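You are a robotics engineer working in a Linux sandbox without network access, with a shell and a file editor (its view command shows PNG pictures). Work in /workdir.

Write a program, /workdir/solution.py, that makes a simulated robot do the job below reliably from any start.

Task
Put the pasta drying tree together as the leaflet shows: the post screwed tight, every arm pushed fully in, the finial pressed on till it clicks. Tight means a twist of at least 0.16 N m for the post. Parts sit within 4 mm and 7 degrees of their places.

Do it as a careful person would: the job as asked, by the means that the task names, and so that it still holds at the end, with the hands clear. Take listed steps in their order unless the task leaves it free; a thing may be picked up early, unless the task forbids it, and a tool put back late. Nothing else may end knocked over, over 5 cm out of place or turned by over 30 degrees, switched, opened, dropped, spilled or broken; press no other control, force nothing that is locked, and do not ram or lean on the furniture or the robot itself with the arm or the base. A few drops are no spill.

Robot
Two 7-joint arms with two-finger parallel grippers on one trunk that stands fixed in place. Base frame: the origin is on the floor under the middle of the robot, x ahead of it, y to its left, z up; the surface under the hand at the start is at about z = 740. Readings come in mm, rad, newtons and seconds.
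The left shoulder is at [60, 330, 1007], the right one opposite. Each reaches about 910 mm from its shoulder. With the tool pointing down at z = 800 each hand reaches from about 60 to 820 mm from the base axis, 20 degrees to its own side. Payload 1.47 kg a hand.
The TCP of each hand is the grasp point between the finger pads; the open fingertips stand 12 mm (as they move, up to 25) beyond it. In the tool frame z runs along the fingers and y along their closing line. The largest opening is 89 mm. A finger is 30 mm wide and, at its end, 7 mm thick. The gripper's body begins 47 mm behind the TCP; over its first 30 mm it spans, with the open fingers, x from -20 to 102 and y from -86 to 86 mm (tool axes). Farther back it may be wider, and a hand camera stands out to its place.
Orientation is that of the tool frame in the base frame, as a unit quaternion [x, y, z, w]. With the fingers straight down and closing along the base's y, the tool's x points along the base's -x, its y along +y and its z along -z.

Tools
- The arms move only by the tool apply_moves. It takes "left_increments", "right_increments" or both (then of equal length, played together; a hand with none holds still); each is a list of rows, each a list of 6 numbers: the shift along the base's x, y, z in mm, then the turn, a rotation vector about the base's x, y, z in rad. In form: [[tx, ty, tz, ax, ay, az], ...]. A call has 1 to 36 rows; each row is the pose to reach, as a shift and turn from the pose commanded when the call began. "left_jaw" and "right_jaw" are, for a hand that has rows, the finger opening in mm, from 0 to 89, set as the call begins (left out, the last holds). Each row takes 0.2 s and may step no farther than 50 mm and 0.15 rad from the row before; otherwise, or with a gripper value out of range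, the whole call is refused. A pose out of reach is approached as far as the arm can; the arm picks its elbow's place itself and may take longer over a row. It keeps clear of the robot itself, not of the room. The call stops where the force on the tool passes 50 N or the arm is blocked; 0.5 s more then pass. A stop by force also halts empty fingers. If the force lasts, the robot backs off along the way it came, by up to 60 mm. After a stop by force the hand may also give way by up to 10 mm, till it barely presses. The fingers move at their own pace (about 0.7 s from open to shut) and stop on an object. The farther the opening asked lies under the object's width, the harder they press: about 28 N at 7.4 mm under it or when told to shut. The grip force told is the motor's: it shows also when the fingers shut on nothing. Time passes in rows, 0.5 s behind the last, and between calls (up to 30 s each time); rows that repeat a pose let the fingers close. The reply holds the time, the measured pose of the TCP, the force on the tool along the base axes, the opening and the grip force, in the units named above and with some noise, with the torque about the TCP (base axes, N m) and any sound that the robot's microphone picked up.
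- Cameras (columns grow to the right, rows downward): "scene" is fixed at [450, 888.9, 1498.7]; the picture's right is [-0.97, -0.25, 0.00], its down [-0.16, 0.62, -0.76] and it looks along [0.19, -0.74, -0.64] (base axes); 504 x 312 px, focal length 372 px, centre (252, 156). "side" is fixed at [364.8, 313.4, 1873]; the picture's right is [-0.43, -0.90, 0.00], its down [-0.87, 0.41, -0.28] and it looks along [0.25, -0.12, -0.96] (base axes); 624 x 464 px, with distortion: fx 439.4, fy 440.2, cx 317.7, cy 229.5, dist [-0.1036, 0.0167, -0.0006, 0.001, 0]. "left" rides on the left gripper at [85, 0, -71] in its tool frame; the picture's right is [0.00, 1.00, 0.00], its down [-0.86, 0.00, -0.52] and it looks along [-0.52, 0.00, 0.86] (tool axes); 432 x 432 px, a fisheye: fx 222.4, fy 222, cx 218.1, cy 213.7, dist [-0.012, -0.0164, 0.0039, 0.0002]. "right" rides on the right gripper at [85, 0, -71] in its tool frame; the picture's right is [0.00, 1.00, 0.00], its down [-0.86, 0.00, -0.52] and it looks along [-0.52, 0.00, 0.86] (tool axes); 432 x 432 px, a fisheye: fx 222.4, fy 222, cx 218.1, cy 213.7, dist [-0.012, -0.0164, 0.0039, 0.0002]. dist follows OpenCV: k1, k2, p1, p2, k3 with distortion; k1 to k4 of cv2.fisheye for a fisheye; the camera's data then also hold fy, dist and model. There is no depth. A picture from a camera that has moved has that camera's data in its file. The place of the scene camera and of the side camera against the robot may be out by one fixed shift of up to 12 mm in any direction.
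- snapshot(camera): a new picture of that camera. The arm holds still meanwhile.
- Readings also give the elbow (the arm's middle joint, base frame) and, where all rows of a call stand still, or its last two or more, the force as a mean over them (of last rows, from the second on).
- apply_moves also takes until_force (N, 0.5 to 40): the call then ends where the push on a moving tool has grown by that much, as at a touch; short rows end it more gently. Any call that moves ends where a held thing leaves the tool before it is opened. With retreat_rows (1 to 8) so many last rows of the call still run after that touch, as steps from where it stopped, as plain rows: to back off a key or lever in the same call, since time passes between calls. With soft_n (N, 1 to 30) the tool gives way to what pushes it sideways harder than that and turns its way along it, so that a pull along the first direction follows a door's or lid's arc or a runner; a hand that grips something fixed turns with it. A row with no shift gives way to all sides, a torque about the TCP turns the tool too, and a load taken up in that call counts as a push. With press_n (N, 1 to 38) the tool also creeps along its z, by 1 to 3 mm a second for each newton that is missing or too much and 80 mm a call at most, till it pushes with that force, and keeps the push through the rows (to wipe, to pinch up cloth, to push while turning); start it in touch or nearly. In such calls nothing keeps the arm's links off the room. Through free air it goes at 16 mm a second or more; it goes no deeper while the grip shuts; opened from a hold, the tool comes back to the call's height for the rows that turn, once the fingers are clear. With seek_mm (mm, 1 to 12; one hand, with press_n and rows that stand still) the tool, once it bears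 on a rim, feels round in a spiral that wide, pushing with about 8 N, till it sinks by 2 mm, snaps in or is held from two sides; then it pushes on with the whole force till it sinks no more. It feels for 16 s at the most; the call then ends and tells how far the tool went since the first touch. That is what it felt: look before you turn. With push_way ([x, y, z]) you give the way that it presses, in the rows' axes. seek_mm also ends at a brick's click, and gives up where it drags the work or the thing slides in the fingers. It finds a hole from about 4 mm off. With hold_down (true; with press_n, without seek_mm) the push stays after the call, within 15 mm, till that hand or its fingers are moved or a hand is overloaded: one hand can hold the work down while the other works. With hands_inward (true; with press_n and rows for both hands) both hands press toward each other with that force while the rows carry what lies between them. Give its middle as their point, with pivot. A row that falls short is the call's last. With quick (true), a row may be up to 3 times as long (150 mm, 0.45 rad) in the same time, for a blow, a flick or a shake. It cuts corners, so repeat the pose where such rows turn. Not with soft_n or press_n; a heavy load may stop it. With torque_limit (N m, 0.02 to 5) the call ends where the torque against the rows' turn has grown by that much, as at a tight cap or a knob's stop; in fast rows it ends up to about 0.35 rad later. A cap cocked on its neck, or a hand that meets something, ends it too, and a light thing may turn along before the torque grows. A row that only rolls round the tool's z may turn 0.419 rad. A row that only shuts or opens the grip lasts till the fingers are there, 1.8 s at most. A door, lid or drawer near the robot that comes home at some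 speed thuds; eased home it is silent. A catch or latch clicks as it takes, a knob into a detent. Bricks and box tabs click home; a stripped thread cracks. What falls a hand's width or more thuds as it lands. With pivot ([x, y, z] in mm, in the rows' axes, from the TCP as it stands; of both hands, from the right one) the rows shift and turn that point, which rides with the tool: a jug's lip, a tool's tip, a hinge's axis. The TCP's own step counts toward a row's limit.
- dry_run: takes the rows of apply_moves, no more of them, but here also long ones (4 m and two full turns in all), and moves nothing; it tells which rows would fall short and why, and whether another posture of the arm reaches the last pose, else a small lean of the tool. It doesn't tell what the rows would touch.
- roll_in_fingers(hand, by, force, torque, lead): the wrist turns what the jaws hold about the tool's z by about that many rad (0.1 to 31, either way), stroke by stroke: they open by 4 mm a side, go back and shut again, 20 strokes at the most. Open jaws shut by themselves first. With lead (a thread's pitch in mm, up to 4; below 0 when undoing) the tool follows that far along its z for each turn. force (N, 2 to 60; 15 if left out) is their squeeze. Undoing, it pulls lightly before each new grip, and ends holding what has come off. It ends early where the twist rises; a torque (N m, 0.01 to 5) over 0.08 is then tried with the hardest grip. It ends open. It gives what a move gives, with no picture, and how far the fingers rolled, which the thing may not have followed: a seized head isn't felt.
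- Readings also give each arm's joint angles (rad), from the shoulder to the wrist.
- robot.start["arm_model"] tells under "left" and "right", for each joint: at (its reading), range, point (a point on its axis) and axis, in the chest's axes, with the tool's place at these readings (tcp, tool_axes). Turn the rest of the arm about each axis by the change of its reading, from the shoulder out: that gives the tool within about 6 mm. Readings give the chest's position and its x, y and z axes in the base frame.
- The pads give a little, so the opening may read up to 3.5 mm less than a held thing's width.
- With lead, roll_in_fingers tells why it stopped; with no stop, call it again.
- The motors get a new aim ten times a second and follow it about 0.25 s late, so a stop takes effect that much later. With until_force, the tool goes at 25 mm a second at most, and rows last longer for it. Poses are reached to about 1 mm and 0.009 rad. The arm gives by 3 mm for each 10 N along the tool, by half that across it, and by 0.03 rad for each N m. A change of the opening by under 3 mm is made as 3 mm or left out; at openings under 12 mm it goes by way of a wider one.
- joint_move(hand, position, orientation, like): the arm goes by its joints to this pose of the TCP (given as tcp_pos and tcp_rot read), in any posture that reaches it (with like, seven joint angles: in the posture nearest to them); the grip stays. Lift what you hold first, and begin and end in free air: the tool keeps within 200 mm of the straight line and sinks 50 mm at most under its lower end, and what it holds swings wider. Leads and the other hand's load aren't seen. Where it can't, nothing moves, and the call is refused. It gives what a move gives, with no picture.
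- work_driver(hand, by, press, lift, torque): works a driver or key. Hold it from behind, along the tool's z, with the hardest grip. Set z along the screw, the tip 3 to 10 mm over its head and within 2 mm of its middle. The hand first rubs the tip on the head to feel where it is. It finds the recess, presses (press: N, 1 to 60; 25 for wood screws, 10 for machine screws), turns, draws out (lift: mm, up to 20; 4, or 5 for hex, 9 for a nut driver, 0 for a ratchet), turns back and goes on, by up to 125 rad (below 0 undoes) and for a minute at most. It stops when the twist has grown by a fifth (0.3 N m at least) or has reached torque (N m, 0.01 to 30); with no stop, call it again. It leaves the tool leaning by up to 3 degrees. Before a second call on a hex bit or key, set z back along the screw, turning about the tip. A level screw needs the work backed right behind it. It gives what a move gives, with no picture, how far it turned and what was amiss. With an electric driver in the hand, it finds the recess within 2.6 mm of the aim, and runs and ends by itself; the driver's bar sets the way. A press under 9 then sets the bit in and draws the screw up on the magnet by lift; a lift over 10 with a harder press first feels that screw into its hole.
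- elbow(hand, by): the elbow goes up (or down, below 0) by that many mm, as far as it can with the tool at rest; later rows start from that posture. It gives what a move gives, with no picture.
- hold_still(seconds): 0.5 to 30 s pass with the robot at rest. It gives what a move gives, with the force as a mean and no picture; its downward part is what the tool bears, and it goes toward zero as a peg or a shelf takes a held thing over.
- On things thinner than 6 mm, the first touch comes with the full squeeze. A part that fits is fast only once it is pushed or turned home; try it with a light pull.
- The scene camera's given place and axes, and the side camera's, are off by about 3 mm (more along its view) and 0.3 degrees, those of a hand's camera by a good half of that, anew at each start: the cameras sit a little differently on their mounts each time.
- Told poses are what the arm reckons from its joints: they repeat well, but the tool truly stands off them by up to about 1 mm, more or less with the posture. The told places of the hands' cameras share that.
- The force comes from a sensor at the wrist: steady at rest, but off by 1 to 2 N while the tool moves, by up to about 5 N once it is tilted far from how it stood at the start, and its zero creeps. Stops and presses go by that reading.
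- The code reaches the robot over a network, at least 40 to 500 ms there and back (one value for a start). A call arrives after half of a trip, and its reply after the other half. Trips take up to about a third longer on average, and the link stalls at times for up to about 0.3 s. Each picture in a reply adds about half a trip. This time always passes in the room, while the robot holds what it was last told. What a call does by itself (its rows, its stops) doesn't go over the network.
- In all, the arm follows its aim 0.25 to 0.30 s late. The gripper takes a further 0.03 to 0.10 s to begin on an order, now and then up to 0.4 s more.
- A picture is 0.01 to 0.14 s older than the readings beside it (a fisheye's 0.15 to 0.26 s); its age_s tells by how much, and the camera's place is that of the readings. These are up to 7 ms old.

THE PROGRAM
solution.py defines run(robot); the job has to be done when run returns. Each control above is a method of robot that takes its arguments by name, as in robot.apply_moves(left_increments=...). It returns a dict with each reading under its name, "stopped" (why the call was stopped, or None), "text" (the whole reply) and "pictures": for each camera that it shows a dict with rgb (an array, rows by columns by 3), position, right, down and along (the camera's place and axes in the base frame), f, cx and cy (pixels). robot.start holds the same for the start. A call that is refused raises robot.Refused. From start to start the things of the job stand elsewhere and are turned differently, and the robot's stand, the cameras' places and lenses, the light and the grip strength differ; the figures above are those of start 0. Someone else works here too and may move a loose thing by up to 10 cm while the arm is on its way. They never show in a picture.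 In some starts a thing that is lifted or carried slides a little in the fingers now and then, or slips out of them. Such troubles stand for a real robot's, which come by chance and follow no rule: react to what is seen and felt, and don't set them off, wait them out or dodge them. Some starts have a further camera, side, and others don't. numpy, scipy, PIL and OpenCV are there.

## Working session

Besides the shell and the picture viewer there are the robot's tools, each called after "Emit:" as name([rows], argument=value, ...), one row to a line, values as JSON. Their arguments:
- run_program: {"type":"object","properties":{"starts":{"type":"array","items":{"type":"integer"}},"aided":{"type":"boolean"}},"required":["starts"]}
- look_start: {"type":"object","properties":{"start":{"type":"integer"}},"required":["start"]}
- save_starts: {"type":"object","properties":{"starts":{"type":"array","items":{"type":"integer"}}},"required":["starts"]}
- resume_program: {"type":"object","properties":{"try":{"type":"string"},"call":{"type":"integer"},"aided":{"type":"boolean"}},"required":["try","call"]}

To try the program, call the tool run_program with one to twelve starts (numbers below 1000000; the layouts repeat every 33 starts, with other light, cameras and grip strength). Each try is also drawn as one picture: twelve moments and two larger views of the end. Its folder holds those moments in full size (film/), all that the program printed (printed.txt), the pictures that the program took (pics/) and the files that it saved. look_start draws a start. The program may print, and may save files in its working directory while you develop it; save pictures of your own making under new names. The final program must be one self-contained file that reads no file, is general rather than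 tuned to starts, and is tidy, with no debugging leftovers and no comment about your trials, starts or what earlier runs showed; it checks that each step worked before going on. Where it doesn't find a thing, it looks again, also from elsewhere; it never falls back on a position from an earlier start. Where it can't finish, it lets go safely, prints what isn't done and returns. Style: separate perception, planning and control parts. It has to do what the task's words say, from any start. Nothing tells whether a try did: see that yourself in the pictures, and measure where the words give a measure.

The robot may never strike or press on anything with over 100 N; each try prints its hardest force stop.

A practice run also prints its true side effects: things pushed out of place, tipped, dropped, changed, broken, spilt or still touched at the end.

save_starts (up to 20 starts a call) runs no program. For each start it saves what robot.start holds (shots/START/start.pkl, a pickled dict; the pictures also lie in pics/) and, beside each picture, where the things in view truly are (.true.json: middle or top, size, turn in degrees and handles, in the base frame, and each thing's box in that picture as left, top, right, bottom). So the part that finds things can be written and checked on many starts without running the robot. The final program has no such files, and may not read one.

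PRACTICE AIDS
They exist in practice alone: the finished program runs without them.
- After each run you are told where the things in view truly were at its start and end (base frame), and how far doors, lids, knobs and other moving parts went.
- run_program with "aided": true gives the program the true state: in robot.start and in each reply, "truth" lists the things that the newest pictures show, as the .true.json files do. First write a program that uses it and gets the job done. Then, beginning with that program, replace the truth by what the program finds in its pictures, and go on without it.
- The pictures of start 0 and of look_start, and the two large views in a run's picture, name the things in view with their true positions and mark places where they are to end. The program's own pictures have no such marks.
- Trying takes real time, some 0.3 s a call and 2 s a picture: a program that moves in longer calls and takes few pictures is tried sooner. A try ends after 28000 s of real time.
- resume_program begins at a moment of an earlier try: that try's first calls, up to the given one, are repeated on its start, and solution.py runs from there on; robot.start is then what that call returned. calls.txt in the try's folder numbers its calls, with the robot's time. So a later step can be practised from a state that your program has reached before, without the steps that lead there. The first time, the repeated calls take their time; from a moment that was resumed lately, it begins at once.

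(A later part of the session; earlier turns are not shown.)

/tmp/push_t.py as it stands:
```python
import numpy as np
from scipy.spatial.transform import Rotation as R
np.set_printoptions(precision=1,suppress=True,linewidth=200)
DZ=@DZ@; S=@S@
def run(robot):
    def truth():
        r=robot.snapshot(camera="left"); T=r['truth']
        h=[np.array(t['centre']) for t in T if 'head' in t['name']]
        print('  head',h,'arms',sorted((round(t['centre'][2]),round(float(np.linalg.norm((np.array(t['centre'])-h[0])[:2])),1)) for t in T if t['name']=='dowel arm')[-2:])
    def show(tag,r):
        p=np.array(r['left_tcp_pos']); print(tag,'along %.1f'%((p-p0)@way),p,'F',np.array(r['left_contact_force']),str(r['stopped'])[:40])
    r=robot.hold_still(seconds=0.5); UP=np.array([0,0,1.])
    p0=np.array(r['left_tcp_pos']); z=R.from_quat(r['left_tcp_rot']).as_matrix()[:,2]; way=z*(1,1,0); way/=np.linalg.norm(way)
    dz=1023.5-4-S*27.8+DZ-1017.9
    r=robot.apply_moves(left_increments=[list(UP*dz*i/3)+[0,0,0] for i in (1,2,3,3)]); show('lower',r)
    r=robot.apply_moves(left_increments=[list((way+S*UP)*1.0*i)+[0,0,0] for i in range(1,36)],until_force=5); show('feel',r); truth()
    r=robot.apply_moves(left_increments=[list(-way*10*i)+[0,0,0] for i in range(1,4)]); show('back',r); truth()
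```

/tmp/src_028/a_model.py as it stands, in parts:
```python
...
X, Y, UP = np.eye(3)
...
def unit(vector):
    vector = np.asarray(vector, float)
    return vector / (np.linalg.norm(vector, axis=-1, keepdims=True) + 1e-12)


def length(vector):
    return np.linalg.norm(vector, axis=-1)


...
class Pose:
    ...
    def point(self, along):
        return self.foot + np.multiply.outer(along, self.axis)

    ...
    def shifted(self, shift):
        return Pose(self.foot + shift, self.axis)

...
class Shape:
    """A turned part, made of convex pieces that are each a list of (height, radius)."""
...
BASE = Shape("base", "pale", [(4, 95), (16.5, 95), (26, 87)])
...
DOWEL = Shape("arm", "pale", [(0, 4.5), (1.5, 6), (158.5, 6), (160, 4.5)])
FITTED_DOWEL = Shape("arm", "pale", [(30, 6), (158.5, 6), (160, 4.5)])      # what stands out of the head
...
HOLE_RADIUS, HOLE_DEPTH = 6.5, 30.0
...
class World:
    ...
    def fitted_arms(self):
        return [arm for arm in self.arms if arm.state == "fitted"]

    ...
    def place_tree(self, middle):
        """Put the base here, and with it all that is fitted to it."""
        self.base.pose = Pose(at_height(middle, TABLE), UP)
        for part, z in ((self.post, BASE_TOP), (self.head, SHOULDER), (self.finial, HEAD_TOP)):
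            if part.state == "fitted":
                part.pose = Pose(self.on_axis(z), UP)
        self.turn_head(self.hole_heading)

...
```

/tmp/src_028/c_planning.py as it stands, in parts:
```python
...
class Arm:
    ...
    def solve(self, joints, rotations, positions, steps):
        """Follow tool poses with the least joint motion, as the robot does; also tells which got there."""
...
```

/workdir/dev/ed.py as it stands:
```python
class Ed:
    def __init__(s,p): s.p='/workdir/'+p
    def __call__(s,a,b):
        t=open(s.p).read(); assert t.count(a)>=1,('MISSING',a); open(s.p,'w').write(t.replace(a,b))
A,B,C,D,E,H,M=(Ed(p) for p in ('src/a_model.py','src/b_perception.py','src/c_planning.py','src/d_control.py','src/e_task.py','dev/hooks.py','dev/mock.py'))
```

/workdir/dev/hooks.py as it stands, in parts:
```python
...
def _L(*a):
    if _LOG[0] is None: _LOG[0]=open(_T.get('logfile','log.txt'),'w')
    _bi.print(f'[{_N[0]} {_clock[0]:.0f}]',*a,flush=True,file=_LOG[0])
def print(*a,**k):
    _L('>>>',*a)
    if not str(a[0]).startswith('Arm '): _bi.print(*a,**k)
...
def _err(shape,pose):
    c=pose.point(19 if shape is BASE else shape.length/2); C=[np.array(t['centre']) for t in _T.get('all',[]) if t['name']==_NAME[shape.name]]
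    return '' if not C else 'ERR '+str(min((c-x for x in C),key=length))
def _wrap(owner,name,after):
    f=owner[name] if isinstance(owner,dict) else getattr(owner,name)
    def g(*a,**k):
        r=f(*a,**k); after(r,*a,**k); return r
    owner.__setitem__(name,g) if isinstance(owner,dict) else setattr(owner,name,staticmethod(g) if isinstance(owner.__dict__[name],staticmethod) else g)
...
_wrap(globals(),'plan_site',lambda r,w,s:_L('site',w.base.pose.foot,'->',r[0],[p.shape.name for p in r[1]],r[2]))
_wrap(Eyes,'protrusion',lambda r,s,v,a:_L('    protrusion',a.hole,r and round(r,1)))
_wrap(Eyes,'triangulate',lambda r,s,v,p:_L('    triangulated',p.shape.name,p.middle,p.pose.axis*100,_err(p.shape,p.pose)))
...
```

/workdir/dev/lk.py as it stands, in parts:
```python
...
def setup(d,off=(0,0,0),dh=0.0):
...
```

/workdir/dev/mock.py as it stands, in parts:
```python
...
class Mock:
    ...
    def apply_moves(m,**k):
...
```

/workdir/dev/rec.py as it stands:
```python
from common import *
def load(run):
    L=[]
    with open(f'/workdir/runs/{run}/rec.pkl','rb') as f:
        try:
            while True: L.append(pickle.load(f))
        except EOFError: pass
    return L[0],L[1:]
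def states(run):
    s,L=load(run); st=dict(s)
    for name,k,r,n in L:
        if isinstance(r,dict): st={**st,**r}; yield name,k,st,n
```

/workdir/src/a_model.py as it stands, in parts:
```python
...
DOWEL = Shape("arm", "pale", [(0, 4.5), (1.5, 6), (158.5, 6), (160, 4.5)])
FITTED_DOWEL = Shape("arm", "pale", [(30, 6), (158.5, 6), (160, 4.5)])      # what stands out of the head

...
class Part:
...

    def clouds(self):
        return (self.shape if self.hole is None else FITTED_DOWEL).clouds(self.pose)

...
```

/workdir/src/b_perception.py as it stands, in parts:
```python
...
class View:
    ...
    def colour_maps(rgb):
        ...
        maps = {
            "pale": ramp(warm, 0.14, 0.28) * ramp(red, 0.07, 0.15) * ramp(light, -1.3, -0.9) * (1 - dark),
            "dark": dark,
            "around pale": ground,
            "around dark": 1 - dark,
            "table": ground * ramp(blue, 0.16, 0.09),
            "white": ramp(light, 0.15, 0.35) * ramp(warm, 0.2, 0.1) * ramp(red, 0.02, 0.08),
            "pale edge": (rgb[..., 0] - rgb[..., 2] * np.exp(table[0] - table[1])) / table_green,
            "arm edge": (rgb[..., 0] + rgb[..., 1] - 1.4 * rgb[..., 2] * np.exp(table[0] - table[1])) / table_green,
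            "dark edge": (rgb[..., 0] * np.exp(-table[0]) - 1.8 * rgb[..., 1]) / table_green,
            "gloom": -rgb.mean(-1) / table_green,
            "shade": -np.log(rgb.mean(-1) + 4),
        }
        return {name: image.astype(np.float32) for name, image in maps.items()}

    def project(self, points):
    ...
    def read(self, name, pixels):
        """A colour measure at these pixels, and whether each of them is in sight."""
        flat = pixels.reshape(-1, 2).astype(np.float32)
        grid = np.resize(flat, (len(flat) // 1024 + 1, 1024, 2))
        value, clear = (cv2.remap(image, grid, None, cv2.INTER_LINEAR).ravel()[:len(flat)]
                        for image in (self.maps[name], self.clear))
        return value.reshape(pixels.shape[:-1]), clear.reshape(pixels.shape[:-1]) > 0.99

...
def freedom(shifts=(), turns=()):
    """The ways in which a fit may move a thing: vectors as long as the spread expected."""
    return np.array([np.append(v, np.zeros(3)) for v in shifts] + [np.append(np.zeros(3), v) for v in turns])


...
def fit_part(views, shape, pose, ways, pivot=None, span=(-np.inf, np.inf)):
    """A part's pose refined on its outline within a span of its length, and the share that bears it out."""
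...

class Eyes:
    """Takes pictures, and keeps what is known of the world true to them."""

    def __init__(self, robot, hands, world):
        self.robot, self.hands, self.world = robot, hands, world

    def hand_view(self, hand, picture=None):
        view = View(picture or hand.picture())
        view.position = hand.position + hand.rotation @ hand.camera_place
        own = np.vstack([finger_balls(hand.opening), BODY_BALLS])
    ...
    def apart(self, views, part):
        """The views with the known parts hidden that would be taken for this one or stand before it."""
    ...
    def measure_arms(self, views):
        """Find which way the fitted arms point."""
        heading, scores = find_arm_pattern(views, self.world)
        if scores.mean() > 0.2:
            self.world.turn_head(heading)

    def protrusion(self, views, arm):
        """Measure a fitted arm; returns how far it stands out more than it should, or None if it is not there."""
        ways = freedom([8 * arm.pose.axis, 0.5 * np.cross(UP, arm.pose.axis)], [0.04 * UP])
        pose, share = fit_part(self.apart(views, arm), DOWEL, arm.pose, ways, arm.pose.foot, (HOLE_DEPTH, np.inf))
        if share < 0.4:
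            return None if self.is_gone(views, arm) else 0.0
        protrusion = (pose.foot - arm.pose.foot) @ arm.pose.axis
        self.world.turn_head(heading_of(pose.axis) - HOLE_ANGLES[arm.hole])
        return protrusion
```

```bash
cd /workdir/dev && python3 - <<'EOF'
from rec import *
for run,a,b in (('024_start21',427,449),('030_start58',372,377),('030_start56',151,155),('030_start56',471,475),('024_start21',324,328)):
    for name,k,st,n in states(run):
        if a<=n<=b and name=='apply_moves':
            h='left' if 'left_increments' in k else 'right'; o='right' if h=='left' else 'left'
            print(run,n,h[0],np.array(st[h+'_tcp_pos']),'F',np.array(st[h+'_contact_force']),'holder F',np.array(st[o+'_contact_force']),'Tz',st[o+'_ft_torque'][2],'press' if 'press_n' in k else 'feel' if 'until_force' in k else '')
EOF
sed -n '/^\[42[0-9] /,/^\[450 /p' ../runs/024_start21/log.txt | grep -v "^\[[0-9 ]*\]   [LR]" | cut -c1-170 | head -30
```

```text
024_start21 427 l [ 557.4  135.1 1025.7] F [ 0.1 -0.2  0.3] holder F [-1.3  0.4  0.3] Tz 0.0 
024_start21 429 l [ 569.3  136.7 1027.2] F [ 0.1 -0.2  0.5] holder F [-1.5  0.4  0.2] Tz -0.01 
024_start21 430 l [ 563.1  107.7 1027.5] F [-0.8 -0.4  0.1] holder F [-1.1  0.6  0.3] Tz -0.09 feel
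024_start21 431 l [ 563.1  105.6 1027.7] F [0.1 6.  0.5] holder F [-2.1 -3.   1.2] Tz -0.06 press
024_start21 432 l [ 565.7  120.8 1027.6] F [0.  0.1 0.4] holder F [-1.4  0.1  0.4] Tz -0.02 
024_start21 433 l [ 566.4  126.2 1027.4] F [ 0.  -0.1  0.4] holder F [-1.3  0.2  0.4] Tz -0.01 
024_start21 434 l [ 562.8  106.7 1027.3] F [-0.7  0.   0.1] holder F [-1.   0.3  0.2] Tz -0.11 feel
024_start21 435 l [ 563.5  104.2 1027.9] F [-0.9  6.4  0.9] holder F [-2.1 -3.1  1.3] Tz -0.09 press
024_start21 436 l [ 564.6  120.3 1027.2] F [ 0.  -0.1  0.6] holder F [-1.9  0.   0.5] Tz -0.01 
024_start21 437 l [ 567.1  125.3 1028.2] F [ 0.  -0.2  0.5] holder F [-2.1  0.   0.6] Tz 0.0 
024_start21 438 l [ 563.   105.2 1028.2] F [-0.4  0.5  0.4] holder F [-1.5  0.3  0.3] Tz -0.04 feel
024_start21 439 l [ 563.2  103.1 1028.7] F [-0.4  6.1  1.3] holder F [-2.3 -3.   1.3] Tz -0.06 press
024_start21 440 l [ 565.5  121.1 1027.1] F [-0.2 -0.1  0.6] holder F [-2.3 -0.2  0.8] Tz -0.01 
024_start21 441 l [ 567.2  126.  1027.2] F [-0.1  0.   0.4] holder F [-1.9  0.1  0.5] Tz -0.01 
024_start21 442 l [ 562.9  105.4 1027.8] F [-0.1  0.5  0.2] holder F [-1.6  0.9  0.5] Tz -0.03 feel
024_start21 443 l [ 563.2  104.  1028.4] F [0.  6.2 2.3] holder F [-1.8 -2.5  0.6] Tz -0.02 press
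024_start21 444 l [ 564.6  119.8 1027.4] F [0.  0.  0.5] holder F [-1.4  0.3  0.2] Tz -0.01 
024_start21 445 l [ 566.7  124.5 1027.2] F [ 0.2 -0.2  0.4] holder F [-1.5  0.4  0.1] Tz -0.01 
024_start21 446 l [ 563.2  103.1 1028.8] F [-0.4  0.8  0.9] holder F [-1.   0.2  0.3] Tz -0.06 feel
024_start21 447 l [ 563.3  101.7 1029.1] F [0.2 6.4 2.3] holder F [-1.4 -2.3  0.9] Tz -0.03 press
024_start21 448 l [ 565.1  121.7 1026.7] F [0.1 0.  0.7] holder F [-1.6  0.6  0.3] Tz 0.0 
024_start21 449 l [ 566.7  127.6 1027.1] F [ 0.1 -0.1  0.2] holder F [-1.6  0.7  0.4] Tz 0.0 
030_start58 373 l [ 561.4  144.5 1024.3] F [-0.2 -1.9 -1.4] holder F [-1.4  0.5  2.6] Tz 0.01 
030_start58 374 l [ 556.7  109.4 1024.4] F [-0.6 -1.8 -1.6] holder F [-1.   0.3  0.1] Tz -0.03 feel
030_start58 375 l [ 555.8  101.1 1024.5] F [-1.   3.9  0.3] holder F [-1.2 -3.3  0.5] Tz -0.11 press
030_start58 376 l [ 554.8   97.1 1024.7] F [ 0.  -2.  -1.5] holder F [-1.7 -0.3 -0.1] Tz 0.0 
030_start58 377 l [ 557.   115.4 1056.4] F [-0.1 -2.  -1.2] holder F [-1.7 -0.2 -0.1] Tz 0.0 
030_start56 152 r [ 486.1 -179.1  928.8] F [ 0.  -1.7 -2.6] holder F [0.1 0.3 3. ] Tz 0.01 
030_start56 153 r [ 493.9 -142.9  928.8] F [ 0.4 -2.5 -2.4] holder F [ 0.  -0.2  0.4] Tz 0.03 feel
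030_start56 154 r [ 494.5 -142.5  928.9] F [-1.9 -7.3 -1.6] holder F [0.4 1.6 1. ] Tz 0.02 press
030_start56 155 r [ 494.1 -143.   929. ] F [ 0.2 -1.9 -2.7] holder F [-0.2 -0.2  0.4] Tz 0.01 
030_start56 472 r [ 558.7 -174.8 1041.2] F [ 0.9 -1.4 -1.5] holder F [-0.7  0.5  4.8] Tz -0.01 
030_start56 473 r [ 546.8 -137.3 1041.7] F [ 1.4 -1.3 -1.6] holder F [-0.3  0.5  0.8] Tz 0.0 feel
030_start56 474 r [ 546.8 -136.5 1041.9] F [ 2.1 -6.4 -0.3] holder F [-1.1  3.3  1. ] Tz 0.0 press
030_start56 475 r [ 545.4 -133.2 1041.1] F [ 1.1 -1.2 -1.2] holder F [0.  1.1 0.7] Tz 0.01 
024_start21 325 r [ 590.9 -142.9  992.9] F [-1.   0.8  0.1] holder F [-0.7  0.2  4. ] Tz 0.0 
024_start21 326 r [ 577.3 -105.3  993.5] F [-0.2 -0.3 -0.2] holder F [0.  0.2 0. ] Tz -0.01 feel
024_start21 327 r [ 576.8 -104.3  993. ] F [ 0.9 -6.6  0.6] holder F [-2.1  3.5  1.1] Tz -0.06 press
024_start21 328 r [574.4 -98.3 992.8] F [-0.4  1.   0.2] holder F [-0.3 -0.1  0.4] Tz 0.01 
[424 783]   snap left
[424 783]     fit head share 0.61 moved [ 1.1 -0.1  0. ] turn 0.0 at [541.7  -8.6 876. ] ERR [ 1.7 -0.6  0. ]
[424 783]     fit arm share 0.00 moved [-0.2  0.  -0. ] turn 0.1 at [ 543.5   24.1 1007.7] ERR [0.4 0.8 8.7]
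[424 783]     hole 6 turn -1.3 rise -0.8 share 0.74
[426 788]     short 31.0 arm
[428 789]   snap left
[428 789]     fit head share 0.61 moved [ 0.3 -0.   0. ] turn 0.0 at [542.   -8.7 876. ] ERR [ 2.  -0.7  0. ]
[428 789]     fit arm share 1.00 moved [  0.6   3.1 -13.8] turn 7.1 at [545.8  27.4 993.4] ERR [1.4 2.3 4.5]
[428 789]     hole 6 turn -4.2 rise 1.9 share 0.57
[430 795]     short 15.8 arm
[434 802]     short 14.4 arm
[438 810]     short 13.8 arm
[442 817]     short 12.6 arm
[446 825]     short 12.2 arm
```

```bash
cd /workdir && python3 - <<'EOF'
t=open('/tmp/push_t.py').read()
a=t.index("    r=robot.apply_moves(left_increments=[list((way+S*UP)")
t=t[:a]+'''    t0=r['right_ft_torque'][2]; d=way+S*UP; d/=np.linalg.norm(d)
    r=robot.apply_moves(left_increments=[list(d*1.1*i)+[0,0,0] for i in range(1,36)],until_force=5); show('feel',r); print(r['right_ft_torque'][2]-t0); truth()
    for i in range(4):
        r=robot.apply_moves(left_increments=[[0]*6]*5,press_n=7,push_way=list(d)); show('press',r); tw=r['right_ft_torque'][2]-t0; print('twist %.2f'%tw); truth()
        if abs(tw)<0.04: break
        r=robot.apply_moves(right_increments=[[0,0,0,0,0,0.03*np.sign(tw)]]*2); show('roll',r); print('twist %.2f'%(r['right_ft_torque'][2]-t0))
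    r=robot.apply_moves(left_increments=[list(-d*10*i)+[0,0,0] for i in range(1,4)]); show('back',r); truth()
'''
open('/tmp/push_t3.py','w').write(t)
EOF
sed 's/@DZ@/-2/; s/@S@/0.4/' /tmp/push_t3.py > solution.py
```

```text
(no output)
```

Emit:
resume_program(try="028_start58", call=375, aided=true)

```text
start 58: the program ran to its end; ended at 627 s after 11 calls; force stops 0; side effects: pt head is still touched; picture: runs/033_start58/film.png
truly, at the start (base frame, mm): round tree base middle [717.0, -46.0, 759.0], turned 176.0 degrees; drilled head middle [784.0, -333.0, 826.0], turned 136.0 degrees; dowel arm middle [633.0, 239.0, 760.0], turned -88.0 degrees; dowel arm middle [577.0, -382.0, 760.0], turned -96.0 degrees; dowel arm middle [677.0, 241.0, 760.0], turned -88.0 degrees; dowel arm middle [621.0, -386.0, 760.0], turned -96.0 degrees; dowel arm middle [721.0, 243.0, 760.0], turned -88.0 degrees; dowel arm middle [665.0, -390.0, 760.0], turned -96.0 degrees; dowel arm middle [765.0, 245.0, 760.0], turned -88.0 degrees; dowel arm middle [709.0, -395.0, 760.0], turned -96.0 degrees; post middle [535.0, 44.0, 761.0], turned 135.0 degrees; ball finial middle [559.0, -199.0, 758.0], turned 19.0 degrees
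truly, at the end (base frame, mm): round tree base middle [543.0, 1.0, 759.0], turned -147.0 degrees; drilled head middle [543.0, 1.0, 962.0], turned 40.0 degrees; dowel arm middle [588.0, -55.0, 1005.0], turned 129.0 degrees; dowel arm middle [615.0, -5.0, 925.0], turned -5.0 degrees; dowel arm middle [473.0, 8.0, 990.0], turned -6.0 degrees; dowel arm middle [487.0, -46.0, 909.0], turned -140.0 degrees; dowel arm middle [599.0, 46.0, 974.0], turned -141.0 degrees; dowel arm middle [497.0, 56.0, 942.0], turned 129.0 degrees; dowel arm middle [547.0, 71.0, 1022.0], turned -93.0 degrees; dowel arm middle [537.0, -71.0, 957.0], turned -95.0 degrees; post middle [543.0, 1.0, 833.0], turned 110.0 degrees; ball finial middle [559.0, -199.0, 758.0], turned 19.0 degrees; dowel rest middle [700.0, 242.0, 750.0], turned -88.0 degrees; leaflet middle [947.0, 233.0, 873.0], turned -87.0 degrees
lower along 0.2 [ 556.4  208.  1013. ] F [-0.1 -1.9 -1.2] None
feel along 22.1 [ 555.4  186.2 1023.3] F [-0.2 -1.2 -1.1] stopped in row 27 (left hand): the force
-0.02
  head [array([543.,   1., 962.])] arms [(1005, 72.0), (1021, 79.2)]
press along 26.3 [ 555.6  181.9 1025.9] F [ 1.6  4.1 -1.4] None
twist 0.18
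  head [array([543.,   0., 962.])] arms [(1005, 72.8), (1023, 76.2)]
roll along 27.5 [ 554.2  180.8 1025.8] F [ 0.2  2.5 -0.8] None
twist -0.02
press along 32.3 [ 554.5  176.  1027.5] F [ 0.4  3.8 -1.4] None
twist 0.02
  head [array([543.,   0., 962.])] arms [(1005, 71.8), (1023, 70.2)]
back along 8.9 [ 555.2  199.4 1017.5] F [ 0.1 -2.2 -1.3] None
  head [array([543.,   1., 962.])] arms [(1005, 71.8), (1022, 70.1)]
```

```bash
cd /workdir/dev && python3 - <<'EOF'
from ed import *
A('''FITTED_DOWEL = Shape("arm", "pale", [(30, 6), (158.5, 6), (160, 4.5)])      # what stands out of the head''',
  '''FITTED_DOWEL = Shape("arm", "bright", [(30, 6), (158.5, 6), (160, 4.5)])    # what stands out of the head''')
B('''            "arm edge": (rgb[..., 0] + rgb[..., 1] - 1.4 * rgb[..., 2] * np.exp(table[0] - table[1])) / table_green,
''','''            "bright edge": rgb @ (1, 1, -1.4 * np.exp(table[0] - table[1])) / table_green,
''')
B('''class Eyes:
''','''def find_arm_end(view, pose):
    """How much farther out than in this pose an arm ends, or None if its end does not show."""
    out = np.arange(-30, 35, 0.25)
    sight = unit(pose.point(DOWEL.length) - view.position)
    across = np.cross(sight, pose.axis)
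    strip = pose.point(DOWEL.length + out)[:, None] + np.outer((-11, -2, 0, 2, 11), unit(across))
    value, seen = view.read("bright edge", view.project(strip))
    ridge, seen = value[:, 1:4].mean(1) - value[:, ::4].mean(1), seen.all(1)
    inner = ridge[seen & (out < -6)]
    if len(inner) < 16 or np.median(inner) < 0.1:
        return None
    end = out[np.argmax(np.cumsum((ridge - np.median(inner) / 2) * seen))]
    rim = 3.7 * abs(sight @ pose.axis) / length(across)         # seen aslant, it reaches beyond the axis's end
    return end - rim if seen[np.abs(out - end) < 6].all() else None


class Eyes:
''')
t=open('/workdir/src/b_perception.py').read()
a=t.index('    def protrusion(self, views, arm):')
t=t[:a]+'''    def locate_arm(self, view, arm):
        """A fitted arm's pose, from its sides and its end; None unless both show."""
        view = self.apart([view], arm)[0]
        pose, share = fit_part([view], FITTED_DOWEL, arm.pose, freedom([3 * np.cross(UP, arm.pose.axis)], [0.04 * UP]),
                               arm.pose.point(HOLE_DEPTH / 2), (HOLE_DEPTH + 5, DOWEL.length - 8))
        end = find_arm_end(view, pose) if share > 0.6 else None
        return None if end is None else pose.shifted(end * pose.axis)

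    def survey(self, view):
        """From above: find the tree's axis where the arms' lines meet, and how far those in sight stand out."""
        world = self.world
        self.measure_arms([view])
        poses = {arm: pose for arm in world.fitted_arms() if (pose := self.locate_arm(view, arm))}
        if len(poses) < 3:
            return {}
        across = np.array([unit(np.cross(UP, pose.axis)) for pose in poses.values()])
        offsets = (across * [pose.foot - world.base.pose.foot for pose in poses.values()]).sum(1)
        world.place_tree(world.base.pose.foot + np.linalg.solve(across.T @ across + 0.05 * np.eye(3), offsets @ across))
        return {arm: arm.stands_out(pose) for arm, pose in poses.items()}


'''
open('/workdir/src/b_perception.py','w').write(t)
A('''    def clouds(self):
        return (self.shape if''','''    def stands_out(self, pose):
        """How far along its axis this pose lies beyond the part's own."""
        return (pose.foot - self.pose.foot) @ self.pose.axis

    def clouds(self):
        return (self.shape if''')
H('''_wrap(Eyes,'protrusion',lambda r,s,v,a:_L('    protrusion',a.hole,r and round(r,1)))''',
  '''_wrap(Eyes,'locate_arm',lambda r,s,v,a:_L('    arm',a.hole,r and round(a.stands_out(r),1)))
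_wrap(Eyes,'survey',lambda r,s,v:_L('    survey',{a.hole:round(float(p),1) for a,p in r.items()},_err(BASE,s.world.base.pose)))''')
EOF
cat > t_look4.py <<'EOF'
from lk import *
rng=np.random.default_rng(0); E=[];ONE=[];RAW=[]
for d in D:
    eyes,w,views,c,true,rgb=setup(d,np.append(rng.normal(0,2,2),0),rng.normal(0,.04)); es=[]
    for v in views:
        r={a.hole:p for a,p in eyes.survey(v).items()}; es.append([r.get(k,np.nan)-true[k] for k in range(8)])
        RAW.append(([r.get(k,np.nan) for k in range(8)],[true[k] for k in range(8)]))
    ONE+=es; E.append(np.nanmean(es,0))
v=np.array(E); print('mean',np.nanmean(v).round(2),'sd',np.nanstd(v).round(2),'min/max',np.nanmin(v).round(1),np.nanmax(v).round(1),np.nanmean(v,0),'nan',np.isnan(v).mean(),'one',np.nanstd(ONE).round(2),np.isnan(ONE).mean())
pickle.dump(RAW,open('/tmp/raw.pkl','wb'))
EOF
OMP_NUM_THREADS=1 python3 -W ignore t_look4.py; python3 -W ignore - <<'EOF'
import pickle,numpy as np
R=np.array(pickle.load(open('/tmp/raw.pkl','rb'))); th=np.radians(135)*np.arange(8); U=np.c_[np.cos(th),np.sin(th)]
for lam in (1e9,8,4,2,1):
    E=[]
    for m,t in R:
        ok=~np.isnan(m); s=np.linalg.solve(U[ok].T@U[ok]+lam*np.eye(2),U[ok].T@(m[ok]-np.median(m[ok]))); E.append(m-U@s-t)
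    E=np.nanmean(np.array(E).reshape(-1,2,8),1); print(lam,np.nanstd(E).round(2),np.nanmin(E).round(1),np.nanmax(E).round(1))
M=np.nanmean(R[:,0].reshape(-1,2,8),1); print(np.sort(np.nanmax(M,1)).round(1))
EOF
```

```text
mean -0.08 sd 0.79 min/max -2.7 2.8 [-0.18 -0.08 -0.04 -0.11 -0.41  0.24 -0.18  0.15] nan 0.15625 one 0.91 0.2125
1000000000.0 0.79 -2.7 2.8
8 0.69 -2.3 2.3
4 0.64 -2.1 2.1
2 0.61 -1.9 1.8
1 0.59 -1.8 1.6
[0.6 0.8 0.8 1.  1.1 1.1 1.1 1.1 1.1 1.2 1.2 1.2 1.2 1.4 1.4 1.6 1.6 1.6
 1.6 1.6 1.6 1.7 1.7 1.7 1.7 1.8 1.8 1.9 1.9 2.  2.2 2.2 2.3 2.3 2.5 2.5
 2.6 2.6 2.9 3.3]
```

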